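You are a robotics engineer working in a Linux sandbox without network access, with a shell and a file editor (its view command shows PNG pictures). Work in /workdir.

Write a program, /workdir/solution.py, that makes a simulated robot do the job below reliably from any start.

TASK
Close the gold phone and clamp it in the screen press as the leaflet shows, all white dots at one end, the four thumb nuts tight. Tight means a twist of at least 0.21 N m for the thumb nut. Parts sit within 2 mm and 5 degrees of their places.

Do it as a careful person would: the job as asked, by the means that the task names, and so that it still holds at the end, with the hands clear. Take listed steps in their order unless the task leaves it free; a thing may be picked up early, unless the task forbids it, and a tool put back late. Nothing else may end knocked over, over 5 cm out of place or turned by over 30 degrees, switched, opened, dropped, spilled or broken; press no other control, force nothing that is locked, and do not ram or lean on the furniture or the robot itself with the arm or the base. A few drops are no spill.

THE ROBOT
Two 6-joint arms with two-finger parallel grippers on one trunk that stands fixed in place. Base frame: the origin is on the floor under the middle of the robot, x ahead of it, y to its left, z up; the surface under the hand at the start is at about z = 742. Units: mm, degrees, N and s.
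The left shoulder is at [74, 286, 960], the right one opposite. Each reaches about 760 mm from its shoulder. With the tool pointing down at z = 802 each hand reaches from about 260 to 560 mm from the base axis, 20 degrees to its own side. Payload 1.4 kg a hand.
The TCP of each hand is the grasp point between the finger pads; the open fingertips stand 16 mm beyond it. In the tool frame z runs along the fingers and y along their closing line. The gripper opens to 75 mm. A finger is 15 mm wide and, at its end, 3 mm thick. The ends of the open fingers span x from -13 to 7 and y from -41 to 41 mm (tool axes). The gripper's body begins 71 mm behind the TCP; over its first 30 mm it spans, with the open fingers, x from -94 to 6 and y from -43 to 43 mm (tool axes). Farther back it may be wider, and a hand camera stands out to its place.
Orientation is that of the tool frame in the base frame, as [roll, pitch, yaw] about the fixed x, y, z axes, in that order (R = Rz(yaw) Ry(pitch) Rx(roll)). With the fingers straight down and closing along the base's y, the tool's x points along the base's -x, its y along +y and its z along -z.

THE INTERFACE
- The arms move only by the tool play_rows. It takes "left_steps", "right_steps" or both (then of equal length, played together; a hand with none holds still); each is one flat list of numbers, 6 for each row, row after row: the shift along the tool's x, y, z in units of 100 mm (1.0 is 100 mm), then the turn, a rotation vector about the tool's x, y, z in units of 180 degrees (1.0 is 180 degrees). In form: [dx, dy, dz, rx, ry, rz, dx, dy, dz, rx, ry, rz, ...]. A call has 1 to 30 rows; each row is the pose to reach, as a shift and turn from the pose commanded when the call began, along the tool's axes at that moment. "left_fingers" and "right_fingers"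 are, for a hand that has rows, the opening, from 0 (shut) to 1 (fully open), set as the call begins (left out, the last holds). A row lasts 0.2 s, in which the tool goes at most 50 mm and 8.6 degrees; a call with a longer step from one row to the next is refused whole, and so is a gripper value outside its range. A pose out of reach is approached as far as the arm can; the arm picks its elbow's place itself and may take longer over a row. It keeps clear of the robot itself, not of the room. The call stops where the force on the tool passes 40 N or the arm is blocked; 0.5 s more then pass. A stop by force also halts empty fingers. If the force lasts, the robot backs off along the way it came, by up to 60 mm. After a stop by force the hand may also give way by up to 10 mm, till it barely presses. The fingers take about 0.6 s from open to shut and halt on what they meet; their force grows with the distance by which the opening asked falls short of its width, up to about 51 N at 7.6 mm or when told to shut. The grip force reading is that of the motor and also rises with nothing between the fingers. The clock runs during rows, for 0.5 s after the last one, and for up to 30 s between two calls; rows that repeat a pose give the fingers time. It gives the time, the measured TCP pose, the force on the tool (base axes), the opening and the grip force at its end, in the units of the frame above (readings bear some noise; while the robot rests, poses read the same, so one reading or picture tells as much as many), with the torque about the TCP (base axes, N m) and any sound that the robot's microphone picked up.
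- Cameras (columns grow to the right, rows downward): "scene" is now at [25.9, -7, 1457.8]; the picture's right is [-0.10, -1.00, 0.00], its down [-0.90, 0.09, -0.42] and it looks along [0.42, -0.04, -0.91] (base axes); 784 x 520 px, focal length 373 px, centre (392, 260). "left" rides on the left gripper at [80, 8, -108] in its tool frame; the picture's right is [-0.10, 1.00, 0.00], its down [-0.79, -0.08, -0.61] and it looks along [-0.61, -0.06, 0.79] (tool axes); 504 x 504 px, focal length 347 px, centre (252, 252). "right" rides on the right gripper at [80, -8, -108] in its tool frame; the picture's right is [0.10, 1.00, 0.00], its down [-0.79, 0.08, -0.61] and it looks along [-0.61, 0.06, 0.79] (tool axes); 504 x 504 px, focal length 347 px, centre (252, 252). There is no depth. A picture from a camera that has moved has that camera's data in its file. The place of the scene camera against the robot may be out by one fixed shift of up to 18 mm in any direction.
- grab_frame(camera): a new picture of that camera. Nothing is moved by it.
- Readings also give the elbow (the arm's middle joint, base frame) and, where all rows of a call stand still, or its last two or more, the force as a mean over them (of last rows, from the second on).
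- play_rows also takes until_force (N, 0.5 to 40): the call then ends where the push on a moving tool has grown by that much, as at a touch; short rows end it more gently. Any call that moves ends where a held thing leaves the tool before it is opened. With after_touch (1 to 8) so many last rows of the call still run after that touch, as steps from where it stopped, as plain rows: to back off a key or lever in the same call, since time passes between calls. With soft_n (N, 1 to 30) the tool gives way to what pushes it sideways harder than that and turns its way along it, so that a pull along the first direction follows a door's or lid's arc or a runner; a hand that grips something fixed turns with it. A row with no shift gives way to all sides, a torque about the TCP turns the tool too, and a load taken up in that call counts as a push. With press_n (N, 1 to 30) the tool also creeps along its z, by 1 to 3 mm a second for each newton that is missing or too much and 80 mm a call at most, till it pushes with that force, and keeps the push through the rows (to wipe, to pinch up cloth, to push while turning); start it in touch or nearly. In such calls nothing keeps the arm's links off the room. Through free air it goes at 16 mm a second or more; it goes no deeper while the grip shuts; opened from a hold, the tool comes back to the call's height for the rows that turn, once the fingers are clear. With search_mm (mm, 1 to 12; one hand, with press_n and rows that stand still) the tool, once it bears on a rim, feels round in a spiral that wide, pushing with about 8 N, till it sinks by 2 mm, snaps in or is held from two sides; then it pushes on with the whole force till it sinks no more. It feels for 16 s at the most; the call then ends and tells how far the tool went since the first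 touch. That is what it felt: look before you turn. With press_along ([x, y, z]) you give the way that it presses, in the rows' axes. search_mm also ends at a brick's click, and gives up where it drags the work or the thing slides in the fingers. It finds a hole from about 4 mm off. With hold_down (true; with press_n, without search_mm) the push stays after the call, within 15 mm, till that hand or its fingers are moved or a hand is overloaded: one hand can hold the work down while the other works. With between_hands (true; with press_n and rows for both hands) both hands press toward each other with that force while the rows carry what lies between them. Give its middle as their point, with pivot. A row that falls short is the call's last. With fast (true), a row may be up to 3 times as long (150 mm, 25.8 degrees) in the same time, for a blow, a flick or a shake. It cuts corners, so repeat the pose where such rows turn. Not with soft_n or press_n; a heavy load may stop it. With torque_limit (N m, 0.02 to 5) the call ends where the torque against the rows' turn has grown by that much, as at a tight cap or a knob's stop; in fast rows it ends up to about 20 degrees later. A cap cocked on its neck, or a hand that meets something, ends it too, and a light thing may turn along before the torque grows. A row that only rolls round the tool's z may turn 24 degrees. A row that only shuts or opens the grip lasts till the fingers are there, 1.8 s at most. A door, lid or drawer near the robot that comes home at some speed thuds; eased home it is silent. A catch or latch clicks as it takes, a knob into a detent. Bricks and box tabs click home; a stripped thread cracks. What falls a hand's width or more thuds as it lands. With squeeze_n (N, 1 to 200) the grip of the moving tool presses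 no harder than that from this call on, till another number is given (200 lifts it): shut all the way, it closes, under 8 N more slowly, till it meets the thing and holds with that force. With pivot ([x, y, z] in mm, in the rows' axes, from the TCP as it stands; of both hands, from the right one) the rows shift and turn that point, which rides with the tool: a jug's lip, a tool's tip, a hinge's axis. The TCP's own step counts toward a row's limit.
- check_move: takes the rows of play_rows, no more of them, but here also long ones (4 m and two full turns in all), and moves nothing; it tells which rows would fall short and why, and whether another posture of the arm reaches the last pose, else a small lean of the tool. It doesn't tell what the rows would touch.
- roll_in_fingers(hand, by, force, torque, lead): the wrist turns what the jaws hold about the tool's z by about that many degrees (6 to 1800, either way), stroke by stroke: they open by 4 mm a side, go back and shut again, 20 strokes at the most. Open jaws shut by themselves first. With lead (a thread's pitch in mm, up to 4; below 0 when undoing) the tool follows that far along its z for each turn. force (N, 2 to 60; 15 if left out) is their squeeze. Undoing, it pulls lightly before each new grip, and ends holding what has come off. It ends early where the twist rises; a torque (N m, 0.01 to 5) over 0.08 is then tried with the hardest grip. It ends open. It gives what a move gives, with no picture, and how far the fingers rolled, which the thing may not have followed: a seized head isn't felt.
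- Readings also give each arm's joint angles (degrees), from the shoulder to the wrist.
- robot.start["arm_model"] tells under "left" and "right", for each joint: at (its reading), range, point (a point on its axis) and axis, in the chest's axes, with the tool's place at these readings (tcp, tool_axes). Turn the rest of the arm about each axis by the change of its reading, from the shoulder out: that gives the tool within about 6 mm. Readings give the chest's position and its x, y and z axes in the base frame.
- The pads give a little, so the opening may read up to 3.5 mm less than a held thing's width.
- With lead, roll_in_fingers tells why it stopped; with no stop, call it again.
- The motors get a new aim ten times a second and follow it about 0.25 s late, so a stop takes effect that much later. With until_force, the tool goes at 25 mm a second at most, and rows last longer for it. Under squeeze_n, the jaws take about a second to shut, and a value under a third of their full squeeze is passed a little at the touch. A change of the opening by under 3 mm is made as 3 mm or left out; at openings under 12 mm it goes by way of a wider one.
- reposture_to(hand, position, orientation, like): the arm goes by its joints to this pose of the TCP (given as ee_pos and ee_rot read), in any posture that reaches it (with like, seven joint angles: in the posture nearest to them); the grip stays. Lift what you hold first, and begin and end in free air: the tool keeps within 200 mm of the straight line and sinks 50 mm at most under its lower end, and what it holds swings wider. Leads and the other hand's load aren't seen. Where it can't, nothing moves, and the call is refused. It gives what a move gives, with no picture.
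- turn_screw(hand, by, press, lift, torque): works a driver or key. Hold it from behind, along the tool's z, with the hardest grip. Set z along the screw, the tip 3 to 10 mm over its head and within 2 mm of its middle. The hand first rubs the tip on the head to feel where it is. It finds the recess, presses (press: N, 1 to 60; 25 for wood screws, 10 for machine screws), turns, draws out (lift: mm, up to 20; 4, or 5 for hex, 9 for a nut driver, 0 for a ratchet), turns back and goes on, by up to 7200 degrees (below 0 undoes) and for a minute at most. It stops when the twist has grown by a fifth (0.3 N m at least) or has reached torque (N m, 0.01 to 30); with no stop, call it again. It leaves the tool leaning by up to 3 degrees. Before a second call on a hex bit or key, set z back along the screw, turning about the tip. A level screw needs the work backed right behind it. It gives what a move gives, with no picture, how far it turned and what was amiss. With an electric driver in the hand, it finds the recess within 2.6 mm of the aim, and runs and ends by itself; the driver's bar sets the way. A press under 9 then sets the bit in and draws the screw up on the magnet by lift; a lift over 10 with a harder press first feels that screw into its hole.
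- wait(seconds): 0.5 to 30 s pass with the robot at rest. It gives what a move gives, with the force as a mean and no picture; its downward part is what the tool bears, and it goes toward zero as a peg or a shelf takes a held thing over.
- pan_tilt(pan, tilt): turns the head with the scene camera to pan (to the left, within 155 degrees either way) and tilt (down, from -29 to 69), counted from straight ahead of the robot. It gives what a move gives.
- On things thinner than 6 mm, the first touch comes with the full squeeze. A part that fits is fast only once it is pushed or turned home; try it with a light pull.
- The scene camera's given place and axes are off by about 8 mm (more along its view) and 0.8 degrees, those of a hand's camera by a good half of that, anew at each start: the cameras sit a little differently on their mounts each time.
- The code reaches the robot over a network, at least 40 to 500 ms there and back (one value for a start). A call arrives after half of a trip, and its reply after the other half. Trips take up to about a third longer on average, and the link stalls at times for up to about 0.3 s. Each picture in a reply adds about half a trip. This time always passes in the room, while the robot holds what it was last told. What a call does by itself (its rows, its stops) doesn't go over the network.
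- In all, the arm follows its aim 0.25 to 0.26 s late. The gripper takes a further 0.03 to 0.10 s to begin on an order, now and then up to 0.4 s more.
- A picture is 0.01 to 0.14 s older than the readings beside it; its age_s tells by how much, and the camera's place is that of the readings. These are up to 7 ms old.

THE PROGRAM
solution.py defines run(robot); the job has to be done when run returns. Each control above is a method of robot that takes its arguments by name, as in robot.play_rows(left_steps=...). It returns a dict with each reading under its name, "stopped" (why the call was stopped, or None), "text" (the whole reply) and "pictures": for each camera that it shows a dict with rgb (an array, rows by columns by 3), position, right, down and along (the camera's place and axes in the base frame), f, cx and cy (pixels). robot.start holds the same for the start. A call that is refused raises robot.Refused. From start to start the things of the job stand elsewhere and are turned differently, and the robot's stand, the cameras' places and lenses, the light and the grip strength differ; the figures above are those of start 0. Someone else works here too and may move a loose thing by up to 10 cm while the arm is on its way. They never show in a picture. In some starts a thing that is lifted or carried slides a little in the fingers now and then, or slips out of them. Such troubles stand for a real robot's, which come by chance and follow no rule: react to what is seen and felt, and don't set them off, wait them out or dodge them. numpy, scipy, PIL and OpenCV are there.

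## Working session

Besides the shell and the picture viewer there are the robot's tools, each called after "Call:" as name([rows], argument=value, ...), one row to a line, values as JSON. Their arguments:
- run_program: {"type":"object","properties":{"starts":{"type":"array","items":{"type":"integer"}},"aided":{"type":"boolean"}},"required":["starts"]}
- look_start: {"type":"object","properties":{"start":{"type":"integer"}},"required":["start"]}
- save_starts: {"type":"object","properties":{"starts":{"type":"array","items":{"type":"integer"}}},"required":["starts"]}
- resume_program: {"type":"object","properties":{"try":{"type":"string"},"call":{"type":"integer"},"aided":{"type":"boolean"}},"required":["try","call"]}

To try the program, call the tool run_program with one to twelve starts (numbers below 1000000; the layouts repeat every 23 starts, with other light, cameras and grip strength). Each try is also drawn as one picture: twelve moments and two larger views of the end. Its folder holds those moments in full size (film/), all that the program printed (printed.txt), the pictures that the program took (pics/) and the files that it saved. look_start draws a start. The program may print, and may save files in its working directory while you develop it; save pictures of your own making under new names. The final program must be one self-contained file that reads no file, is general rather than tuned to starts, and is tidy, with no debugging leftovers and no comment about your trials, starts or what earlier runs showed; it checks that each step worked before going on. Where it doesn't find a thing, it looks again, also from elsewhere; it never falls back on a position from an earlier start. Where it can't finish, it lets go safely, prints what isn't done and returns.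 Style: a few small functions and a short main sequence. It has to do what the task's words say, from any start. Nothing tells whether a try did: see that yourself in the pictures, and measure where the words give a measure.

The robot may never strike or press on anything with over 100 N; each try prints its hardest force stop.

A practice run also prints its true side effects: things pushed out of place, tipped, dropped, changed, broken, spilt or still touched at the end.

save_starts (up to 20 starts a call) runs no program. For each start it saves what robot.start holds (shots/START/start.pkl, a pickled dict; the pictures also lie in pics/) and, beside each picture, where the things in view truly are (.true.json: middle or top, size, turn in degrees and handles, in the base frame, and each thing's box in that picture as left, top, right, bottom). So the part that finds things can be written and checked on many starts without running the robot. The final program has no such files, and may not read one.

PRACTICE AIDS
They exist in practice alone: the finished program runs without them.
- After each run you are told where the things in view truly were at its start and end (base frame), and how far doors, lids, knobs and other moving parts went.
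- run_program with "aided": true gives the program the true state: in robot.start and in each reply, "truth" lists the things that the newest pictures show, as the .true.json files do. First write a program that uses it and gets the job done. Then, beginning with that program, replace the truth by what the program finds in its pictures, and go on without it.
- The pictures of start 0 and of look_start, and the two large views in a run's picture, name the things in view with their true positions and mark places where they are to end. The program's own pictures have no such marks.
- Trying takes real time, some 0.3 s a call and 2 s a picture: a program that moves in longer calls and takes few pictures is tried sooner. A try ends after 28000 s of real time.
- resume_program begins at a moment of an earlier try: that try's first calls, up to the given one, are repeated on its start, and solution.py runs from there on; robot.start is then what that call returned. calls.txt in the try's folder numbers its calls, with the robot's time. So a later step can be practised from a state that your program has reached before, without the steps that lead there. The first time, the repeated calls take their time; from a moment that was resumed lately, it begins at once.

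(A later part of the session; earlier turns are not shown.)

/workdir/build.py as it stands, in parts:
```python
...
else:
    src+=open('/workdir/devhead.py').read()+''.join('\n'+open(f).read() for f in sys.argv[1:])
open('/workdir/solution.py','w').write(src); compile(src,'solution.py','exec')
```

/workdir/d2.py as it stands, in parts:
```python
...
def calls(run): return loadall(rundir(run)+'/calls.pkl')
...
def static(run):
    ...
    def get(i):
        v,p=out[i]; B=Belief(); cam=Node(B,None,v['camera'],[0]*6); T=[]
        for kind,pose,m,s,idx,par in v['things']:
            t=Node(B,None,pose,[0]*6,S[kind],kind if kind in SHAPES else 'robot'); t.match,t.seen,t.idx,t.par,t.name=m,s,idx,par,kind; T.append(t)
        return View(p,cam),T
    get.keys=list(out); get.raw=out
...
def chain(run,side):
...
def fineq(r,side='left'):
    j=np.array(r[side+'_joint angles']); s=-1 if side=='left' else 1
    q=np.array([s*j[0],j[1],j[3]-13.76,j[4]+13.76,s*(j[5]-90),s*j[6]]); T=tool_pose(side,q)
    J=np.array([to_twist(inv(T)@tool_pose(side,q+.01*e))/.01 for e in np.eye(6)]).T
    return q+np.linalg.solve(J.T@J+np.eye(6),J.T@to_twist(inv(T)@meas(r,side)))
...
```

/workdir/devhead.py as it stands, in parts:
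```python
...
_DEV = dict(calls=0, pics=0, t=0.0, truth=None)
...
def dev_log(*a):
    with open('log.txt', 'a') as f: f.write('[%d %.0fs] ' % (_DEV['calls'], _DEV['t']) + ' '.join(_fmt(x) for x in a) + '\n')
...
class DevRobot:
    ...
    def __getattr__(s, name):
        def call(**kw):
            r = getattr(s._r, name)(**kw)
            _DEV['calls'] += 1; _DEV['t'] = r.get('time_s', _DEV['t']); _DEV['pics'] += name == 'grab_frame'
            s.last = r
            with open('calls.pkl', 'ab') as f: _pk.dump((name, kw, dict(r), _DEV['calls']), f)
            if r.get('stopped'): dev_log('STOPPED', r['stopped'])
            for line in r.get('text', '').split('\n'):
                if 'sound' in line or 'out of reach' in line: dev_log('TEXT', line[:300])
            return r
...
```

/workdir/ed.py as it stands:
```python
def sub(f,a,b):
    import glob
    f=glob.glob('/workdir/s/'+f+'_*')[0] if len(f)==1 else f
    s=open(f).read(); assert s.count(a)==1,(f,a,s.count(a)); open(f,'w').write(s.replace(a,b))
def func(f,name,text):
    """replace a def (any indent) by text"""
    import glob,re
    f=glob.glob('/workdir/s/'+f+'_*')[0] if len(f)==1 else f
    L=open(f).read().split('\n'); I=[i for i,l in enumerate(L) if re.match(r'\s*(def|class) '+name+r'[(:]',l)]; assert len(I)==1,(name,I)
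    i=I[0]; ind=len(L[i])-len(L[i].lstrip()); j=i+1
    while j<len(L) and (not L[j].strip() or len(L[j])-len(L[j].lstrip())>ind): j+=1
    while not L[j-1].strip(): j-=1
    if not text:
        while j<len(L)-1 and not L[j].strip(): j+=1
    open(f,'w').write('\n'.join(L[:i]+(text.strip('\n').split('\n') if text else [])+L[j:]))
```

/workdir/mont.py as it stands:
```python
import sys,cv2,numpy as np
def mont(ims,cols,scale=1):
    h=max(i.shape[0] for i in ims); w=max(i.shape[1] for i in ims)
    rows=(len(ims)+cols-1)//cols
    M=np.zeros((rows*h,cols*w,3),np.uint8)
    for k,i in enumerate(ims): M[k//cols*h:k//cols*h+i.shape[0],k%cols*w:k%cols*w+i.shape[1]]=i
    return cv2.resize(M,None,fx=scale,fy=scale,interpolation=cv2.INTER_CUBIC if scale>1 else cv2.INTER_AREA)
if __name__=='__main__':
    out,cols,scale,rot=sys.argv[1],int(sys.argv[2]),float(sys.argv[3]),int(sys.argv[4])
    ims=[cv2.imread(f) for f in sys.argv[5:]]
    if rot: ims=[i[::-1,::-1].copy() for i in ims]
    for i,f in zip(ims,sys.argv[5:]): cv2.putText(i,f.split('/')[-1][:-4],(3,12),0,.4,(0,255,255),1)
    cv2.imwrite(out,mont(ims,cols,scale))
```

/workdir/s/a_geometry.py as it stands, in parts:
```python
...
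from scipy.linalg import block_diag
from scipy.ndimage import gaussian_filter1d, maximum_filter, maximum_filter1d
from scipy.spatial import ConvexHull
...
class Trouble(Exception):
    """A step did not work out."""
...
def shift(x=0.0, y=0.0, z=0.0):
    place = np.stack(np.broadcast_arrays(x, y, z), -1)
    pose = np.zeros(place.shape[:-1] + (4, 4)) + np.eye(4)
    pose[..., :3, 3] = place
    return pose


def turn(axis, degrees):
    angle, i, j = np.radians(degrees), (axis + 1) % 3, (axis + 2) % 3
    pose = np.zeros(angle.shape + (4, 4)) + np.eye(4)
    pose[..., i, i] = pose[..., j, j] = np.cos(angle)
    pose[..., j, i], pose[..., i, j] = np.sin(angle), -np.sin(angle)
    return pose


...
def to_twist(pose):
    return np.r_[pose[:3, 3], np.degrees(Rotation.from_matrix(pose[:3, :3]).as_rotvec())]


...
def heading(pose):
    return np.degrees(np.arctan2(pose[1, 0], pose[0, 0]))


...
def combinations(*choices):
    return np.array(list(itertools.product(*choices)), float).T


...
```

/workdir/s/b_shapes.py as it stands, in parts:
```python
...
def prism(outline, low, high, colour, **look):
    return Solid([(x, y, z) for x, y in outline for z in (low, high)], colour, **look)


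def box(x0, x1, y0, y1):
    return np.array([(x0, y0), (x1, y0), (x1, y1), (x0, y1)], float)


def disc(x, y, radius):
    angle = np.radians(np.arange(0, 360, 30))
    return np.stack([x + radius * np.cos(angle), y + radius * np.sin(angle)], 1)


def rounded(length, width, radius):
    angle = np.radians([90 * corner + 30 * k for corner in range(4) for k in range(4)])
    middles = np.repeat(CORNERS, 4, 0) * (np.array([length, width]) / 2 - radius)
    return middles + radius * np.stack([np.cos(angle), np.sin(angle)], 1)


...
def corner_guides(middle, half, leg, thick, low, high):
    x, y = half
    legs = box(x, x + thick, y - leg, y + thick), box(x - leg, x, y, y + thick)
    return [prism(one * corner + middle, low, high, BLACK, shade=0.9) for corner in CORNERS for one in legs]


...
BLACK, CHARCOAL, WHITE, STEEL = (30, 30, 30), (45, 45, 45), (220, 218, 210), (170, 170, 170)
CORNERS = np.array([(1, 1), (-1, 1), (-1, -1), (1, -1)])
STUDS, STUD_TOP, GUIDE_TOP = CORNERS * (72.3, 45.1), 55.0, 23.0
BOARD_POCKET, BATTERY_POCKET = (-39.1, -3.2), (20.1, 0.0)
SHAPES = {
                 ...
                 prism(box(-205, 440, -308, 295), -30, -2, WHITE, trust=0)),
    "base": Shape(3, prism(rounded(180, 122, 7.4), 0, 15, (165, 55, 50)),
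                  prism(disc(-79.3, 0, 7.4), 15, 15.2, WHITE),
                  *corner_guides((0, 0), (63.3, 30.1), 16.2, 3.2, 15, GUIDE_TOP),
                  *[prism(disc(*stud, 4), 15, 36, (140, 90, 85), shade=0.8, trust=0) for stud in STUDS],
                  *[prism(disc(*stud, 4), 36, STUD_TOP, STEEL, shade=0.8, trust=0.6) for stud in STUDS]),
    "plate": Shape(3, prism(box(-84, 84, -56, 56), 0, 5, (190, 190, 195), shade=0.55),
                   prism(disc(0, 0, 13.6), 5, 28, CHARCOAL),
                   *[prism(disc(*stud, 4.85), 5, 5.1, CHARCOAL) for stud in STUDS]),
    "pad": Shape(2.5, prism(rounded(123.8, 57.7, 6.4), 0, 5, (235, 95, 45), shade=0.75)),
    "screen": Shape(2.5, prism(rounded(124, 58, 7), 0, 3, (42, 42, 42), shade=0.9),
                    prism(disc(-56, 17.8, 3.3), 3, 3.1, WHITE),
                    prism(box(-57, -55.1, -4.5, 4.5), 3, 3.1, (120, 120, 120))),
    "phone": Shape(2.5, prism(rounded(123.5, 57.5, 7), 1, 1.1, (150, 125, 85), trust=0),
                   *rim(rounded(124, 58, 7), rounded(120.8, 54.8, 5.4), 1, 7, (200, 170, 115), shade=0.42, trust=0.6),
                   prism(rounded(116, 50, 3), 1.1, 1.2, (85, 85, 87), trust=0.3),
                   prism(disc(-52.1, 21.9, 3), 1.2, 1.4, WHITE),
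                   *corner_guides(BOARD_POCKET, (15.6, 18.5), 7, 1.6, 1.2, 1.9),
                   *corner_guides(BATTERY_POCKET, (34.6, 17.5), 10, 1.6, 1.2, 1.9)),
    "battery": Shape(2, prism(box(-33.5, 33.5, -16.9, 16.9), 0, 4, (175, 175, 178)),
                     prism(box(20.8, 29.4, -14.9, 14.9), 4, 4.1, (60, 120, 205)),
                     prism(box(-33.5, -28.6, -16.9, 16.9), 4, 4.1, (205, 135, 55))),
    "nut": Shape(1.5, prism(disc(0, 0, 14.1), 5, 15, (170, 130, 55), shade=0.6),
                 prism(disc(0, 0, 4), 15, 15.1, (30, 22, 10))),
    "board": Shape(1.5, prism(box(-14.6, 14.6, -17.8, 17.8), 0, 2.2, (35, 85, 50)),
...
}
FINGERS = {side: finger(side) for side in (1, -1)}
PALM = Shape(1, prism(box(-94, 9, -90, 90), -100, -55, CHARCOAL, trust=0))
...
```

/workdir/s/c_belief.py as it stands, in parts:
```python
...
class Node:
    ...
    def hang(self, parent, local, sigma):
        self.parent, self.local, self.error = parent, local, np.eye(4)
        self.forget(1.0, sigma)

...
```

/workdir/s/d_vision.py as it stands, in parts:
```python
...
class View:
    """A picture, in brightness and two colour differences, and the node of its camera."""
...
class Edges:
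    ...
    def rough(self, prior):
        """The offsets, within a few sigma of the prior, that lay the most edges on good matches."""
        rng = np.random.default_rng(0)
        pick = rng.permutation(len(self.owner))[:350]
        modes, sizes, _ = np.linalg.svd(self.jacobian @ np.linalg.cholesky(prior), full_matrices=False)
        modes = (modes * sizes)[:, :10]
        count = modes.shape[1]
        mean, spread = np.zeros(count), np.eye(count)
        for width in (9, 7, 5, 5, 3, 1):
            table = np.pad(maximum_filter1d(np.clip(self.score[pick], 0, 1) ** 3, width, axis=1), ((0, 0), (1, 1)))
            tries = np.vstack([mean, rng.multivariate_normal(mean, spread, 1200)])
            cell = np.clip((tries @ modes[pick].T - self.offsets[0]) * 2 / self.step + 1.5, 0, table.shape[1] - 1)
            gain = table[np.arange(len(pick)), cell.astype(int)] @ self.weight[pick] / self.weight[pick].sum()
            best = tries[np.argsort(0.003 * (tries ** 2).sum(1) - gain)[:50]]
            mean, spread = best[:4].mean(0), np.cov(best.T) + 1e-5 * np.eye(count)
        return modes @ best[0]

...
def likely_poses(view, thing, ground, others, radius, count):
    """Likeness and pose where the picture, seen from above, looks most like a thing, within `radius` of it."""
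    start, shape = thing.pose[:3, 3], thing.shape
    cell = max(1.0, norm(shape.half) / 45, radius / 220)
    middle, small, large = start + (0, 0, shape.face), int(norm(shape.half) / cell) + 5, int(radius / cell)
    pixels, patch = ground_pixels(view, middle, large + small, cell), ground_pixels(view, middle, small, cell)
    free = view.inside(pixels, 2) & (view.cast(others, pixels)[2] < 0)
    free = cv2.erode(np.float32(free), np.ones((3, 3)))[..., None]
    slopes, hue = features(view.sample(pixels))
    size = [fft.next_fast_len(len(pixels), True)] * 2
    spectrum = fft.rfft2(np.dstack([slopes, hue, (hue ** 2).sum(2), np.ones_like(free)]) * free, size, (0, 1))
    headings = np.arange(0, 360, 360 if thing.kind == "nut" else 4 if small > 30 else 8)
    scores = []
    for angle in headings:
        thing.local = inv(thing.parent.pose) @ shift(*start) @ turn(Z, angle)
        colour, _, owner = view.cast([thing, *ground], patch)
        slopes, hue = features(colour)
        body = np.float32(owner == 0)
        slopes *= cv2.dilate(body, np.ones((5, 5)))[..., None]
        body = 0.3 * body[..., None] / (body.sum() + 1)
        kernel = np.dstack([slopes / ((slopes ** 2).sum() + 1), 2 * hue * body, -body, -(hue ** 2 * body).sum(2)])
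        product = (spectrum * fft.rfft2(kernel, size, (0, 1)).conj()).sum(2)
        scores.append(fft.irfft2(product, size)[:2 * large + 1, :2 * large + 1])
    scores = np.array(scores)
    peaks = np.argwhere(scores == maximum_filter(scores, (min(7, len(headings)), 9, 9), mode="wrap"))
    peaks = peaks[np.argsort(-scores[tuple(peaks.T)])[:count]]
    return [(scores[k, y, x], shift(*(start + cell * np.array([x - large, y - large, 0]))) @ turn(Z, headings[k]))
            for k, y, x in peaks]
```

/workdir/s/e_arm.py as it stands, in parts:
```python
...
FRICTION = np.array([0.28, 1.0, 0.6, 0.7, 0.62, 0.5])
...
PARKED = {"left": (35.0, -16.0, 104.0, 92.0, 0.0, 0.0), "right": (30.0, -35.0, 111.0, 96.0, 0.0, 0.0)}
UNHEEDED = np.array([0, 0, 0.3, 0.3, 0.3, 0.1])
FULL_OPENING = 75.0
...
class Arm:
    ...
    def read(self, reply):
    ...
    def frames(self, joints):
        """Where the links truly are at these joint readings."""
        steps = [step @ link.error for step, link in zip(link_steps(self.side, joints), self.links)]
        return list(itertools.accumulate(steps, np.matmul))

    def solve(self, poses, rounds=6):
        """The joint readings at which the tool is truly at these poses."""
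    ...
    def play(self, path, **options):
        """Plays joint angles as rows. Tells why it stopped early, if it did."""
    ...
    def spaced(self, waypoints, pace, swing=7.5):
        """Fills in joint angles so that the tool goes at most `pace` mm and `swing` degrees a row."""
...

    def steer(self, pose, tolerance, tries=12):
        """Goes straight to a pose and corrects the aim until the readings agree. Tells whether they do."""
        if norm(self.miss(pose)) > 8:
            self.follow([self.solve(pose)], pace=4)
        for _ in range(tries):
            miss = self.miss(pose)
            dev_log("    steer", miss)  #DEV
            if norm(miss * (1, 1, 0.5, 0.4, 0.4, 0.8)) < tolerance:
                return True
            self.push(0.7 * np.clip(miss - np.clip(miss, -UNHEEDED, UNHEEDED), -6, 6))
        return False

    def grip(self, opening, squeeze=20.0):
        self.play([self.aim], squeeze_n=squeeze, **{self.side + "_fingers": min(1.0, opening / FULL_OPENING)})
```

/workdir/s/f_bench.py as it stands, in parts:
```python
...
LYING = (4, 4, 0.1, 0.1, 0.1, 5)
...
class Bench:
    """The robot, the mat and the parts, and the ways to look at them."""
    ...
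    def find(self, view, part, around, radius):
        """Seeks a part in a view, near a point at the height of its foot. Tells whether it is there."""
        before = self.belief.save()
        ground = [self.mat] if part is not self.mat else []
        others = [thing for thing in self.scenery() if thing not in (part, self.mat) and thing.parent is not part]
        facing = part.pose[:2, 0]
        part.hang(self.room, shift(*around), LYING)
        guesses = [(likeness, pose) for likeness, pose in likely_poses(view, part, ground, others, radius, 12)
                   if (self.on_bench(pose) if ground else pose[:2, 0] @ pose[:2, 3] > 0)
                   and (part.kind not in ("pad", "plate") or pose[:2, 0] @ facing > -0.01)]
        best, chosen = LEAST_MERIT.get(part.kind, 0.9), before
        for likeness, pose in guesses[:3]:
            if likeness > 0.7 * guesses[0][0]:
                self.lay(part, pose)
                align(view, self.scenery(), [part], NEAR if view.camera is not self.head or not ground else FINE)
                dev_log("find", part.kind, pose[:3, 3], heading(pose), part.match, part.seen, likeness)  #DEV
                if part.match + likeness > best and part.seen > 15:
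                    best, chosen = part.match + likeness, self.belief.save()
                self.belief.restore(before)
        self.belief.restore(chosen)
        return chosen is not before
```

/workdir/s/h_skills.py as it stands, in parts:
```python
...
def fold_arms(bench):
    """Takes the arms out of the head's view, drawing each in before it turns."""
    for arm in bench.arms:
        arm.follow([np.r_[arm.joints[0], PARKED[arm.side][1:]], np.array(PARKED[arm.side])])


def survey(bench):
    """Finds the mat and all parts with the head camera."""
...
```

```bash
cd /workdir && df -h . | tail -1; ls runs/015_start0/pics | head -5; python3 - <<'E'
from ed import *
# shapes
sub('b','STUDS, STUD_TOP, GUIDE_TOP = CORNERS * (72.3, 45.1), 55.0, 23.0','STUDS, STUD_TOP, GUIDE_TOP = CORNERS * (72.0, 45.0), 55.0, 24.0')
sub('b','(-39.1, -3.2), (20.1, 0.0)','(-39.0, -3.0), (20.0, 0.0)')
sub('b','''rounded(180, 122, 7.4), 0, 15, (165, 55, 50)),
                  prism(disc(-79.3, 0, 7.4), 15, 15.2, WHITE),
                  *corner_guides((0, 0), (63.3, 30.1), 16.2, 3.2, 15, GUIDE_TOP),
                  *[prism(disc(*stud, 4), 15, 36,''','''rounded(179.7, 121.5, 7.4), 3, 16, (165, 55, 50)),
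                  prism(disc(-79, 0, 7.4), 16, 16.2, WHITE),
                  *corner_guides((0, 0), (62.9, 29.8), 16, 3.4, 16, GUIDE_TOP),
                  *[prism(disc(*stud, 4), 16, 36,''')
sub('b','''prism(disc(0, 0, 13.6), 5, 28, CHARCOAL),
                   *[prism(disc(*stud, 4.85)''','''prism(disc(0, 0, 14), 12, 27, CHARCOAL),
                   *[prism(disc(*stud, 5)''')
sub('b','''prism(rounded(124, 58, 7), 0, 3, (42, 42, 42), shade=0.9),
                    prism(disc(-56, 17.8, 3.3), 3, 3.1, WHITE),
                    prism(box(-57, -55.1, -4.5, 4.5), 3, 3.1, (120, 120, 120))),''','''prism(rounded(123.8, 57.7, 6.4), 1.2, 3, (42, 42, 42), shade=0.9, trust=0.6),
                    prism(disc(-56, 18, 3.3), 3, 3.1, WHITE, trust=3),
                    prism(box(-57, -55.1, -5.6, 5.6), 3, 3.1, (150, 150, 150), trust=2)),''')
sub('b','rounded(120.8, 54.8, 5.4), 1, 7,','rounded(120.4, 54.4, 5.2), 1.2, 6.4,')
sub('b','rounded(116, 50, 3), 1.1, 1.2','rounded(116, 49.7, 3), 1.1, 1.3')
sub('b','disc(-52.1, 21.9, 3), 1.2, 1.4','disc(-52, 22, 3), 1.3, 1.5')
sub('b','(15.6, 18.5), 7, 1.6, 1.2, 1.9','(15.5, 18.5), 7, 1.6, 1.3, 2.2')
sub('b','(34.6, 17.5), 10, 1.6, 1.2, 1.9','(34.6, 17.5), 10, 1.6, 1.3, 2.2')
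sub('b','''prism(box(-33.5, 33.5, -16.9, 16.9), 0, 4, (175, 175, 178)),
                     prism(box(20.8, 29.4, -14.9, 14.9), 4, 4.1, (60, 120, 205)),
                     prism(box(-33.5, -28.6, -16.9, 16.9)''','''prism(box(-33.8, 33.8, -16.9, 16.9), 0.7, 4, (175, 175, 178)),
                     prism(box(21, 29.7, -14.8, 14.8), 4, 4.1, (60, 120, 205)),
                     prism(box(-33.8, -29, -16.9, 16.9)''')
sub('b','''prism(disc(0, 0, 14.1), 5, 15, (170, 130, 55), shade=0.6),
                 prism(disc(0, 0, 4), 15, 15.1, (30, 22, 10))),''','''prism(disc(0, 0, 13.9, 15), 5, 15, (170, 130, 55), shade=0.6),
                 prism(disc(0, 0, 4.3), 15, 15.1, (30, 22, 10), trust=0.7)),''')
sub('b','''def disc(x, y, radius):
    angle = np.radians(np.arange(0, 360, 30))''','''def disc(x, y, radius, step=30):
    angle = np.radians(np.arange(0, 360, step))''')
# memory-light detector
sub('d','''    headings = np.arange(0, 360, 360 if thing.kind == "nut" else 4 if small > 30 else 8)
    scores = []
    for angle in headings:
''','''    peaks = []
    for angle in first + np.arange(0, SYMMETRY.get(thing.kind, 360), 4 if small > 30 else 8):
''')
sub('d','''    start, shape = thing.pose[:3, 3], thing.shape
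''','''    start, shape, first = thing.pose[:3, 3], thing.shape, heading(thing.pose) - SYMMETRY.get(thing.kind, 0) / 2
''')
s=open('s/d_vision.py').read(); i=s.index('        scores.append(fft.irfft2')
open('s/d_vision.py','w').write(s[:i]+'''        score = np.float32(fft.irfft2(product, size)[:2 * large + 1, :2 * large + 1])
        y, x = np.nonzero(score == cv2.dilate(score, np.ones((9, 9))))
        peaks += [(score[y[k], x[k]], x[k] - large, y[k] - large, angle) for k in np.argsort(-score[y, x])[:count]]
    found = []
    for likeness, x, y, angle in sorted(peaks, reverse=True):
        pose = shift(cell * x, cell * y) @ shift(*start) @ turn(Z, angle)
        if len(found) < count and all(norm(to_twist(inv(other) @ pose)) > 15 for _, other in found):
            found.append((likeness, pose))
    return found
''')
sub('a','maximum_filter, maximum_filter1d','maximum_filter1d')
sub('b','FINGERS = {','SYMMETRY = {"pad": 180, "plate": 180, "nut": 8}\nFINGERS = {')
sub('f','''        facing = part.pose[:2, 0]
        part.hang(self.room, shift(*around), LYING)
''','''        part.hang(self.room, shift(*around) @ turn(Z, heading(part.pose)), LYING)
''')
sub('f','''> 0)
                   and (part.kind not in ("pad", "plate") or pose[:2, 0] @ facing > -0.01)]''','> 0)]')
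# arm
func('e','follow','''
    def follow(self, waypoints, pace=35.0, swing=7.5, **options):
        """Moves through joint angles, aiming ahead of each joint by most of what its friction holds it back."""
        path = self.spaced([self.joints, *waypoints], pace, swing)
        ahead = path + 0.7 * FRICTION * np.clip(np.diff([self.joints, *path], axis=0) / 0.1, -1, 1)
        fast = swing > 8
        rows = self.spaced([self.aim, *ahead], *((140, 25.5) if fast else (48, 8.4)))
        stop = self.play([self.aim, *rows] if "squeeze_n" in options else rows, fast=fast, **options)
        if stop and "torque" not in stop:
            raise Trouble(f"the {self.side} arm was stopped: {stop}")
        return not stop
''')
func('e','push','''
    def ease(self, joints):
        stop = self.play(joints + np.outer((0.55, 0.2, 0), self.aim - joints))
        if stop:
            raise Trouble(f"the {self.side} arm was stopped: {stop}")

    def correction(self, miss):
        """Joint changes that make up for a miss with as few joints as will do, since each one sticks and slips."""
        lever = 10 * np.array([self.miss(pose) for pose in self.frames(self.joints + 0.1 * np.eye(6))[-1]]).T
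        used = combinations(*[(0, 1)] * 6).T
        levers, wanted = lever * HEED[:, None] * used[:, None], (miss * HEED)[:, None]
        changes = np.linalg.solve(levers.swapaxes(1, 2) @ levers + 0.2 * np.eye(6), levers.swapaxes(1, 2) @ wanted)
        cost = ((levers @ changes - wanted) ** 2 + 0.2 * changes ** 2).sum((1, 2)) + used @ ROUGHNESS
        return changes[cost.argmin(), :, 0]
''')
func('e','steer','''
    def steer(self, pose, tolerance, tries=12):
        """Goes straight to a pose and corrects the aim until the readings agree. Tells whether they do."""
        if norm(self.miss(pose)) > 7:
            self.follow([self.solve(pose)], pace=5)
        for _ in range(tries):
            miss = self.miss(pose)
            dev_log("    steer", miss)  #DEV
            if norm(miss * HEED) < tolerance:
                return True
            change, lag = self.correction(np.clip(miss, -4, 4)), self.aim - self.joints
            way = np.sign(change.round(6))
            lag = np.where(way, way * np.maximum(way * lag, 0.6 * FRICTION) + 0.8 * change, np.clip(lag, -IDLE, IDLE))
            self.ease(self.joints + np.clip(lag, -FRICTION - 1.6, FRICTION + 1.6))
        return False
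''')
func('e','grip','''
    def fingers_to(self, opening, squeeze=200.0):
        return {self.side + "_fingers": min(1.0, opening / FULL_OPENING), "squeeze_n": squeeze}

    def grip(self, opening, squeeze=200.0):
        self.play([self.aim], **self.fingers_to(opening, squeeze))
''')
sub('e','UNHEEDED = np.array([0, 0, 0.3, 0.3, 0.3, 0.1])','''IDLE = FRICTION * 0.3
ROUGHNESS = (0.12, 0.1, 0.2, 0.1, 0.06, 0.03)
HEED = np.array([1, 1, 0.5, 0.4, 0.4, 0.8])''')
sub('devhead.py',"with open('calls.pkl', 'ab') as f: _pk.dump((name, kw, dict(r), _DEV['calls']), f)",
"""d = dict(r); d['pictures'] = {k: {**p, 'rgb': cv2.imencode('.png', p['rgb'], [cv2.IMWRITE_PNG_COMPRESSION, 1])[1]} for k, p in r.get('pictures', {}).items()}
            with open('calls.pkl', 'ab') as f: _pk.dump((name, kw, d, _DEV['calls']), f)""")
sub('d2.py',"        return View(p,cam),T","        return View({**p,'rgb':p['rgb'] if p['rgb'].ndim==3 else cv2.imdecode(p['rgb'],1)},cam),T")
E
python3 - <<'E'
from d2 import *
for c in chain('015','left'):
    if 418<=c['n']<=449:
        q=fineq(c['r']); print(c['n'],len(c['Q'])-1,'dq',(q-p if 'p' in dir() else 0),'lag',c['Q'][-1]-q,c['r']['left_wrist_force']); p=q
E
```

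```text
/dev/vda        252G  1.8G   80G   3% /
000_left.json
000_left.png
000_right.json
000_right.png
000_scene.json
418 2 dq 0 lag [-0.18  0.38 -0.51 -0.13  0.51  0.28] [-1.5, 0.5, 0.6]
419 2 dq [-0.09  0.08 -0.22 -0.02  0.01  0.  ] lag [-0.13  0.21 -0.4   0.03  0.5   0.23] [-1.8, 0.8, 0.5]
420 1 dq [-0.01 -0.03  0.01 -0.02  0.07 -0.01] lag [-0.12  0.23 -0.41  0.05  0.43  0.24] [-0.9, 1.5, 0.6]
422 6 dq [ 0.09 -5.91 -1.89  8.69 -0.03  0.06] lag [-0.03 -1.35 -1.12  0.93  0.03  0.04] [0.2, 0.7, -4.9]
423 12 dq [ -5.28  30.95 -63.18  34.66  -8.9  -73.37] lag [-0.31  0.14 -1.46  0.94 -0.45 -0.56] [-8.1, 4.1, -4.2]
425 4 dq [-0.07  1.33  2.9  -4.02  0.16 -0.44] lag [-0.21 -0.23  0.11 -0.6  -0.15 -0.23] [2.3, -1.5, -0.8]
426 2 dq [-0.07 -0.01  0.01 -0.16 -0.13 -0.03] lag [-0.27 -0.4  -0.58 -0.19 -0.28 -0.21] [-1.3, 0.7, -3.6]
427 2 dq [-0.19  0.05 -0.52  0.15 -0.29 -0.03] lag [-0.14 -0.65 -0.67 -0.07 -0.12 -0.21] [-5.9, 3.7, -3.5]
428 2 dq [ 0.04 -0.04 -0.56  0.34  0.08 -0.01] lag [-0.13 -0.94 -0.49 -0.05 -0.13 -0.15] [-7.9, 3.8, -2.9]
429 2 dq [ 0.06 -0.02 -0.15 -0.05  0.02  0.04] lag [-0.15 -1.2  -0.44  0.25 -0.13 -0.16] [0.2, -0.5, -3.6]
431 2 dq [ 0.02  0.01  0.21 -0.21 -0.01  0.01] lag [-0.19 -1.11  0.14 -0.43 -0.13 -0.18] [2.3, -1.4, -3.1]
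432 2 dq [-0.02  0.01  0.59 -0.61  0.01 -0.01] lag [-0.19 -0.98  0.16 -0.56 -0.14 -0.2 ] [2.3, -0.7, -2.0]
433 2 dq [-0.   -0.01  0.37 -0.47 -0.02  0.  ] lag [-0.2  -0.83 -0.01 -0.42 -0.12 -0.21] [1.5, -0.2, -2.4]
435 2 dq [-0.06 -0.01  0.42 -0.54 -0.19 -0.02] lag [-0.15 -0.62 -0.22 -0.3   0.06 -0.21] [3.2, -2.0, -2.2]
436 2 dq [-0.    0.04  0.02 -0.01  0.09 -0.01] lag [-0.16 -0.56 -0.15 -0.49 -0.02 -0.21] [0.7, -0.8, -2.8]
437 2 dq [-0.04  0.05 -0.04  0.02 -0.02 -0.03] lag [-0.11 -0.48 -0.13 -0.62 -0.   -0.18] [-1.3, 0.7, -2.6]
438 2 dq [ 0.01  0.    0.02 -0.09  0.02  0.01] lag [-0.07 -0.39 -0.13 -0.68  0.01 -0.14] [-1.1, 1.5, -2.6]
439 2 dq [ 0.03  0.01 -0.02 -0.08 -0.    0.01] lag [-0.06 -0.33 -0.06 -0.71  0.02 -0.12] [-0.6, 0.3, -2.1]
440 2 dq [-0.02 -0.01  0.13 -0.31 -0.03  0.01] lag [-0.02 -0.34  0.01 -0.59  0.05 -0.11] [0.3, -0.6, -1.1]
441 2 dq [ 0.06  0.02  0.01  0.01  0.03 -0.02] lag [-0.05 -0.44  0.23 -0.69  0.06 -0.06] [0.6, -0.6, -1.4]
442 2 dq [-0.03 -0.04  0.37 -0.23 -0.02  0.03] lag [-0.03 -0.53  0.15 -0.61  0.09 -0.1 ] [0.7, -0.8, -2.0]
443 5 dq [ 0.13  1.48  1.46 -2.59  0.11 -0.  ] lag [ 0.01  0.79  0.64 -1.02  0.5   0.07] [0.9, -1.8, 3.9]
444 2 dq [-0.13 -0.05  0.08 -0.2   0.11 -0.01] lag [ 0.07  1.05  0.37 -0.84  0.38  0.01] [0.6, 0.3, 3.3]
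445 2 dq [ 0.04 -0.01  0.02 -0.08  0.02 -0.02] lag [ 0.08  1.18  0.36 -0.88  0.36  0.08] [1.5, -1.2, 2.8]
446 2 dq [ 0.01  0.02  0.   -0.02  0.02  0.  ] lag [ 0.1   1.22  0.45 -1.04  0.35  0.11] [0.9, -1.0, 3.5]
448 1 dq [ 0.11  0.36 -0.06 -0.02  0.17  0.03] lag [-0.01  0.86  0.51 -1.02  0.18  0.07] [-0.6, 0.4, 2.4]
449 6 dq [-0.02 -0.22 -1.06  1.86 -0.02  0.01] lag [ 0.04 -1.22 -0.34  0.36  0.03  0.03] [-1.0, 0.5, -1.3]
```

```bash
cd /workdir && cat > t8.py <<'E'
from d2 import *
import resource
class Fake:
    def __init__(s,run):
        s.C=calls(run); s.start=s.C[0][2]; s.i=0
    def __getattr__(s,name):
        def call(**kw):
            s.i+=1
            while s.C[s.i][0]!=name: s.i+=1
            r=s.C[s.i][2]
            for p in r.get('pictures',{}).values():
                if p['rgb'].ndim<3: p['rgb']=cv2.imdecode(p['rgb'],1)
            return r
        return call
if __name__=='__main__':
    r=Fake(sys.argv[1]); r.C=r.C[:40]; b=Bench(r); fold_arms(b); survey(b); print(b.arms[0].correction(np.array([1,1,0,0,0,0.])),b.arms[0].sag())
E
OPENBLAS_NUM_THREADS=1 bash -c "time python3 t8.py 015"
```

```text
find mat [428.13  27.1  742.  ] 44.00 0.69 24.65 0.4809778
find mat [471.87 -16.65 742.  ] 44.00 0.46 29.41 0.39780283
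find mat [515.61 -60.39 742.  ] 44.00 0.58 32.62 0.3390505
find base [475.72  94.49 742.  ] -68.00 0.91 185.26 0.8569038
find base [475.72  94.49 742.  ] 116.00 0.88 184.80 0.80518585
find plate [342.3  219.83 742.  ] 46.00 1.00 145.57 0.91312236
find pad [384.04 -38.76 742.  ] -70.00 1.00 86.39 1.0272057
find pad [212.58  80.42 742.  ] -46.00 1.00 35.63 0.48037925
find screen [656.97 -74.26 749.  ] 44.00 0.92 43.10 0.8867634
find screen [655.28 -74.26 749.  ] -136.00 0.68 41.92 0.7613216
find screen [672.1  -59.13 749.  ] 44.00 0.49 43.45 0.6696846
find phone [603.01  -8.84 742.  ] 52.00 0.68 141.66 0.5342721
find phone [604.69  -8.84 742.  ] -128.00 0.61 141.80 0.4585825
find battery [ 475.23 -190.43  742.  ] 160.00 0.98 90.24 0.87874675
find nut [ 503.84 -116.45  742.  ] -4.00 1.00 35.94 0.94349754
find nut [ 549.24 -146.72  742.  ] -4.00 1.00 34.88 0.92514396
find nut [317.15  41.65 742.  ] -4.00 1.00 40.03 0.9170378
find nut [ 549.15 -146.61  742.  ] -4.00 1.00 34.87 0.9253144
find nut [317.06  41.75 742.  ] -4.00 1.00 40.02 0.9172513
find nut [ 542.42 -249.2   742.  ] -4.00 1.00 36.10 0.79987055
find nut [317.01  41.73 742.  ] -4.00 1.00 40.02 0.9170214
find nut [ 542.37 -249.23  742.  ] -4.00 1.00 36.09 0.8012119
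find nut [ 542.25 -249.24  742.  ] -4.00 1.00 36.09 0.8007749
find board [ 500.15 -286.23  742.  ] -64.00 0.95 93.46 0.5808868
find board [ 498.47 -287.91  742.  ] -48.00 0.93 97.89 0.43200815
find board [ 506.88 -306.41  742.  ] 112.00 0.52 81.30 0.42233622
[ 0.    0.    0.   -0.32  0.    0.  ] [ 0. -0. -0.  0. -0.  0.]
real	0m13.324s
user	0m12.705s
sys	0m0.574s
```

Call:
run_program(starts=[0,3,4,7,9,11], aided=true)

```text
start 0: the program ran to its end; ended at 434 s after 242 calls; force stops 0; side effects: none; picture: runs/020_start0/film.png
truly, at the start (base frame, mm): screen press base middle [466.0, 72.0, 770.0], turned -66.0 degrees; pressing pad middle [201.0, 60.0, 744.0], turned -45.0 degrees; open gold phone middle [592.0, -31.0, 745.0], turned 53.0 degrees; small logic board middle [487.0, -309.0, 744.0], turned -64.0 degrees; narrow silver battery middle [465.0, -212.0, 744.0], turned 163.0 degrees; small phone screen middle [647.0, -95.0, 751.0], turned 45.0 degrees; pressing pad middle [373.0, -59.0, 744.0], turned 108.0 degrees; press plate middle [332.0, 198.0, 756.0], turned 45.0 degrees; thumb nut middle [493.0, -138.0, 749.0], turned 6.0 degrees; thumb nut middle [538.0, -168.0, 749.0], turned 140.0 degrees; thumb nut middle [532.0, -271.0, 749.0], turned -129.0 degrees; thumb nut middle [307.0, 21.0, 749.0], turned 98.0 degrees; tablet main board middle [152.0, 258.0, 751.0], turned -45.0 degrees; tablet battery middle [255.0, 304.0, 745.0], turned -45.0 degrees; tablet battery middle [198.0, 361.0, 745.0], turned -45.0 degrees; press leaflet middle [591.0, 265.0, 873.0], turned -48.0 degrees
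truly, at the end (base frame, mm): screen press base middle [466.0, 72.0, 770.0], turned -66.0 degrees; pressing pad middle [201.0, 60.0, 744.0], turned -45.0 degrees; open gold phone middle [467.0, 72.0, 766.0], turned -66.0 degrees; small logic board middle [448.0, 106.0, 766.0], turned -66.0 degrees; narrow silver battery middle [475.0, 54.0, 766.0], turned -66.0 degrees; small phone screen middle [647.0, -95.0, 751.0], turned 45.0 degrees; pressing pad middle [467.0, 72.0, 760.0], turned 114.0 degrees; press plate middle [332.0, 198.0, 756.0], turned 45.0 degrees; thumb nut middle [493.0, -138.0, 749.0], turned 6.0 degrees; thumb nut middle [538.0, -168.0, 749.0], turned 140.0 degrees; thumb nut middle [532.0, -271.0, 749.0], turned -129.0 degrees; thumb nut middle [307.0, 21.0, 749.0], turned 98.0 degrees; tablet battery middle [198.0, 361.0, 745.0], turned -45.0 degrees; tablet battery middle [255.0, 304.0, 745.0], turned -45.0 degrees; tablet main board middle [152.0, 258.0, 751.0], turned -45.0 degrees; open tablet middle [57.0, 467.0, 755.0], turned -45.0 degrees
Not done: the right arm was stopped: out of reach

start 3: the program ran to its end; ended at 458 s after 320 calls; force stops 0; side effects: none; picture: runs/020_start3/film.png
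truly, at the start (base frame, mm): screen press base middle [559.0, 240.0, 770.0], turned -44.0 degrees; pressing pad middle [269.0, 190.0, 744.0], turned -49.0 degrees; open gold phone middle [643.0, 99.0, 745.0], turned 43.0 degrees; small logic board middle [539.0, 36.0, 744.0], turned 117.0 degrees; narrow silver battery middle [568.0, -88.0, 744.0], turned -140.0 degrees; small phone screen middle [712.0, 46.0, 751.0], turned 43.0 degrees; pressing pad middle [402.0, 106.0, 744.0], turned 36.0 degrees; press plate middle [367.0, 298.0, 756.0], turned 47.0 degrees; thumb nut middle [451.0, 36.0, 749.0], turned -142.0 degrees; thumb nut middle [500.0, -64.0, 749.0], turned -179.0 degrees; thumb nut middle [623.0, -31.0, 749.0], turned -152.0 degrees; thumb nut middle [447.0, 216.0, 749.0], turned -28.0 degrees; shield can middle [194.0, 322.0, 744.0], turned -45.0 degrees; tablet main board middle [223.0, 400.0, 751.0], turned -45.0 degrees; tablet battery middle [325.0, 445.0, 745.0], turned -45.0 degrees; tablet battery middle [269.0, 502.0, 745.0], turned -45.0 degrees
truly, at the end (base frame, mm): screen press base middle [559.0, 240.0, 770.0], turned -44.0 degrees; pressing pad middle [269.0, 190.0, 744.0], turned -49.0 degrees; open gold phone middle [558.0, 240.0, 766.0], turned -44.0 degrees; small logic board middle [528.0, 265.0, 766.0], turned -44.0 degrees; narrow silver battery middle [572.0, 225.0, 766.0], turned -44.0 degrees; small phone screen middle [712.0, 46.0, 751.0], turned 43.0 degrees; pressing pad middle [559.0, 239.0, 760.0], turned -44.0 degrees; press plate middle [367.0, 298.0, 756.0], turned 47.0 degrees; thumb nut middle [451.0, 36.0, 749.0], turned -142.0 degrees; thumb nut middle [500.0, -64.0, 749.0], turned -179.0 degrees; thumb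 nut middle [623.0, -31.0, 749.0], turned -152.0 degrees; thumb nut middle [447.0, 216.0, 749.0], turned -28.0 degrees; press leaflet middle [707.0, 384.0, 873.0], turned -41.0 degrees; tablet battery middle [325.0, 445.0, 745.0], turned -45.0 degrees; tablet main board middle [223.0, 400.0, 751.0], turned -45.0 degrees; shield can middle [194.0, 322.0, 744.0], turned -45.0 degrees
Not done: the screen cannot be reached

start 4: the program ran to its end; ended at 250 s after 128 calls; force stops 0; side effects: none; picture: runs/020_start4/film.png
truly, at the start (base frame, mm): screen press base middle [509.0, 54.0, 770.0], turned -2.0 degrees; pressing pad middle [269.0, 62.0, 744.0], turned -44.0 degrees; open gold phone middle [646.0, -40.0, 745.0], turned 39.0 degrees; small logic board middle [467.0, -130.0, 744.0], turned 67.0 degrees; narrow silver battery middle [573.0, -198.0, 744.0], turned 126.0 degrees; small phone screen middle [702.0, -102.0, 751.0], turned 42.0 degrees; pressing pad middle [371.0, -45.0, 744.0], turned 138.0 degrees; press plate middle [403.0, 198.0, 756.0], turned 45.0 degrees; thumb nut middle [574.0, -121.0, 749.0], turned 131.0 degrees; thumb nut middle [550.0, -266.0, 749.0], turned -62.0 degrees; thumb nut middle [661.0, -197.0, 749.0], turned -31.0 degrees; thumb nut middle [333.0, 86.0, 749.0], turned 134.0 degrees; shield can middle [194.0, 180.0, 744.0], turned -45.0 degrees; tablet main board middle [223.0, 258.0, 751.0], turned -45.0 degrees; tablet battery middle [325.0, 304.0, 745.0], turned -45.0 degrees; tablet battery middle [269.0, 361.0, 745.0], turned -45.0 degrees
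truly, at the end (base frame, mm): screen press base middle [509.0, 54.0, 770.0], turned -2.0 degrees; pressing pad middle [269.0, 62.0, 744.0], turned -44.0 degrees; open gold phone middle [646.0, -40.0, 745.0], turned 39.0 degrees; small logic board middle [467.0, -130.0, 744.0], turned 67.0 degrees; narrow silver battery middle [573.0, -198.0, 744.0], turned 126.0 degrees; small phone screen middle [702.0, -102.0, 751.0], turned 42.0 degrees; pressing pad middle [509.0, 54.0, 760.0], turned 178.0 degrees; press plate middle [403.0, 198.0, 756.0], turned 45.0 degrees; thumb nut middle [574.0, -121.0, 749.0], turned 131.0 degrees; thumb nut middle [550.0, -266.0, 749.0], turned -62.0 degrees; thumb nut middle [661.0, -197.0, 749.0], turned -31.0 degrees; thumb nut middle [333.0, 86.0, 749.0], turned 134.0 degrees; open tablet middle [127.0, 467.0, 755.0], turned -45.0 degrees; tablet battery middle [269.0, 361.0, 745.0], turned -45.0 degrees; tablet main board middle [223.0, 258.0, 751.0], turned -45.0 degrees; tablet battery middle [325.0, 304.0, 745.0], turned -45.0 degrees
Not done: the right arm was stopped: stopped in row 17 (right hand): the arm was blocked; the commanded pose is now the measured one

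start 7: the program ran to its end; ended at 211 s after 141 calls; force stops 0; side effects: none; picture: runs/020_start7/film.png
truly, at the start (base frame, mm): screen press base middle [425.0, 54.0, 770.0], turned -45.0 degrees; pressing pad middle [230.0, 88.0, 744.0], turned -45.0 degrees; open gold phone middle [624.0, 2.0, 745.0], turned 46.0 degrees; small logic board middle [510.0, -215.0, 744.0], turned -72.0 degrees; narrow silver battery middle [483.0, -124.0, 744.0], turned 11.0 degrees; small phone screen middle [678.0, -51.0, 751.0], turned 44.0 degrees; pressing pad middle [390.0, -86.0, 744.0], turned 150.0 degrees; press plate middle [365.0, 229.0, 756.0], turned 43.0 degrees; thumb nut middle [455.0, -170.0, 749.0], turned -93.0 degrees; thumb nut middle [533.0, -62.0, 749.0], turned 110.0 degrees; thumb nut middle [636.0, -181.0, 747.0], turned 84.0 degrees; thumb nut middle [271.0, 150.0, 749.0], turned -117.0 degrees; tablet main board middle [187.0, 293.0, 751.0], turned -45.0 degrees; tablet battery middle [290.0, 339.0, 745.0], turned -45.0 degrees; tablet battery middle [233.0, 396.0, 745.0], turned -45.0 degrees
truly, at the end (base frame, mm): screen press base middle [425.0, 54.0, 770.0], turned -45.0 degrees; pressing pad middle [230.0, 88.0, 744.0], turned -45.0 degrees; open gold phone middle [426.0, 54.0, 766.0], turned -45.0 degrees; small logic board middle [483.0, -127.0, 748.0], turned -71.0 degrees; narrow silver battery middle [483.0, -124.0, 744.0], turned 11.0 degrees; small phone screen middle [678.0, -51.0, 751.0], turned 44.0 degrees; pressing pad middle [426.0, 55.0, 760.0], turned 135.0 degrees; press plate middle [365.0, 229.0, 756.0], turned 43.0 degrees; thumb nut middle [455.0, -170.0, 749.0], turned -93.0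 degrees; thumb nut middle [533.0, -62.0, 749.0], turned 110.0 degrees; thumb nut middle [636.0, -181.0, 747.0], turned 84.0 degrees; thumb nut middle [271.0, 150.0, 749.0], turned -117.0 degrees; tablet battery middle [233.0, 396.0, 745.0], turned -45.0 degrees; tablet main board middle [187.0, 293.0, 751.0], turned -45.0 degrees; tablet battery middle [290.0, 339.0, 745.0], turned -45.0 degrees; open tablet middle [92.0, 502.0, 755.0], turned -45.0 degrees
Not done: the board is lost

start 9: the program ran to its end; ended at 173 s after 85 calls; force stops 0; side effects: none; picture: runs/020_start9/film.png
truly, at the start (base frame, mm): screen press base middle [542.0, 121.0, 770.0], turned 32.0 degrees; pressing pad middle [265.0, 124.0, 744.0], turned -45.0 degrees; open gold phone middle [654.0, 39.0, 745.0], turned 45.0 degrees; small logic board middle [455.0, 26.0, 744.0], turned 175.0 degrees; narrow silver battery middle [464.0, -58.0, 744.0], turned -23.0 degrees; small phone screen middle [718.0, -25.0, 751.0], turned 45.0 degrees; pressing pad middle [375.0, 14.0, 744.0], turned -45.0 degrees; press plate middle [420.0, 253.0, 756.0], turned 42.0 degrees; thumb nut middle [492.0, -20.0, 749.0], turned -69.0 degrees; thumb nut middle [528.0, -108.0, 749.0], turned -5.0 degrees; thumb nut middle [583.0, -40.0, 749.0], turned -135.0 degrees; thumb nut middle [370.0, 119.0, 749.0], turned -55.0 degrees; shield can middle [194.0, 251.0, 744.0], turned -45.0 degrees; tablet main board middle [223.0, 329.0, 751.0], turned -45.0 degrees; tablet battery middle [325.0, 375.0, 745.0], turned -45.0 degrees; tablet battery middle [269.0, 431.0, 745.0], turned -45.0 degrees
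truly, at the end (base frame, mm): screen press base middle [542.0, 121.0, 770.0], turned 32.0 degrees; pressing pad middle [265.0, 124.0, 744.0], turned -45.0 degrees; open gold phone middle [654.0, 39.0, 745.0], turned 45.0 degrees; small logic board middle [455.0, 26.0, 744.0], turned 175.0 degrees; narrow silver battery middle [464.0, -58.0, 744.0], turned -23.0 degrees; small phone screen middle [718.0, -25.0, 751.0], turned 45.0 degrees; pressing pad middle [543.0, 121.0, 760.0], turned 32.0 degrees; press plate middle [420.0, 253.0, 756.0], turned 42.0 degrees; thumb nut middle [492.0, -20.0, 749.0], turned -69.0 degrees; thumb nut middle [528.0, -108.0, 749.0], turned -5.0 degrees; thumb nut middle [583.0, -40.0, 749.0], turned -135.0 degrees; thumb nut middle [370.0, 119.0, 749.0], turned -55.0 degrees; tablet main board middle [223.0, 329.0, 751.0], turned -45.0 degrees; tablet battery middle [269.0, 431.0, 745.0], turned -45.0 degrees; tablet battery middle [325.0, 375.0, 745.0], turned -45.0 degrees; shield can middle [194.0, 251.0, 744.0], turned -45.0 degrees
Not done: the right arm was stopped: stopped in row 4 (right hand): the arm was blocked; the commanded pose is now the measured one

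start 11: the program ran to its end; ended at 216 s after 140 calls; force stops 0; side effects: none; picture: runs/020_start11/film.png
truly, at the start (base frame, mm): screen press base middle [494.0, 177.0, 770.0], turned -46.0 degrees; pressing pad middle [229.0, 161.0, 744.0], turned -41.0 degrees; open gold phone middle [619.0, 70.0, 745.0], turned 49.0 degrees; small logic board middle [537.0, -143.0, 744.0], turned 17.0 degrees; narrow silver battery middle [444.0, -35.0, 744.0], turned -38.0 degrees; small phone screen middle [674.0, 12.0, 751.0], turned 44.0 degrees; pressing pad middle [352.0, 44.0, 744.0], turned -115.0 degrees; press plate middle [368.0, 307.0, 756.0], turned 45.0 degrees; thumb nut middle [530.0, -2.0, 749.0], turned 47.0 degrees; thumb nut middle [496.0, -99.0, 749.0], turned -145.0 degrees; thumb nut middle [599.0, -62.0, 749.0], turned 158.0 degrees; thumb nut middle [309.0, 186.0, 749.0], turned -26.0 degrees; tablet main board middle [187.0, 364.0, 751.0], turned -45.0 degrees; tablet battery middle [290.0, 410.0, 745.0], turned -45.0 degrees; tablet battery middle [233.0, 467.0, 745.0], turned -45.0 degrees
truly, at the end (base frame, mm): screen press base middle [494.0, 177.0, 770.0], turned -46.0 degrees; pressing pad middle [229.0, 161.0, 744.0], turned -41.0 degrees; open gold phone middle [493.0, 177.0, 766.0], turned -46.0 degrees; small logic board middle [537.0, -143.0, 744.0], turned 17.0 degrees; narrow silver battery middle [444.0, -35.0, 744.0], turned -38.0 degrees; small phone screen middle [674.0, 12.0, 751.0], turned 44.0 degrees; pressing pad middle [494.0, 177.0, 760.0], turned -46.0 degrees; press plate middle [368.0, 307.0, 756.0], turned 45.0 degrees; thumb nut middle [530.0, -2.0, 749.0], turned 47.0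 degrees; thumb nut middle [496.0, -99.0, 749.0], turned -145.0 degrees; thumb nut middle [599.0, -62.0, 749.0], turned 158.0 degrees; thumb nut middle [309.0, 186.0, 749.0], turned -26.0 degrees; tablet main board middle [187.0, 364.0, 751.0], turned -45.0 degrees; tablet battery middle [233.0, 467.0, 745.0], turned -45.0 degrees; tablet battery middle [290.0, 410.0, 745.0], turned -45.0 degrees; open tablet middle [92.0, 573.0, 755.0], turned -45.0 degrees
Not done: the right arm was stopped: out of reach
```

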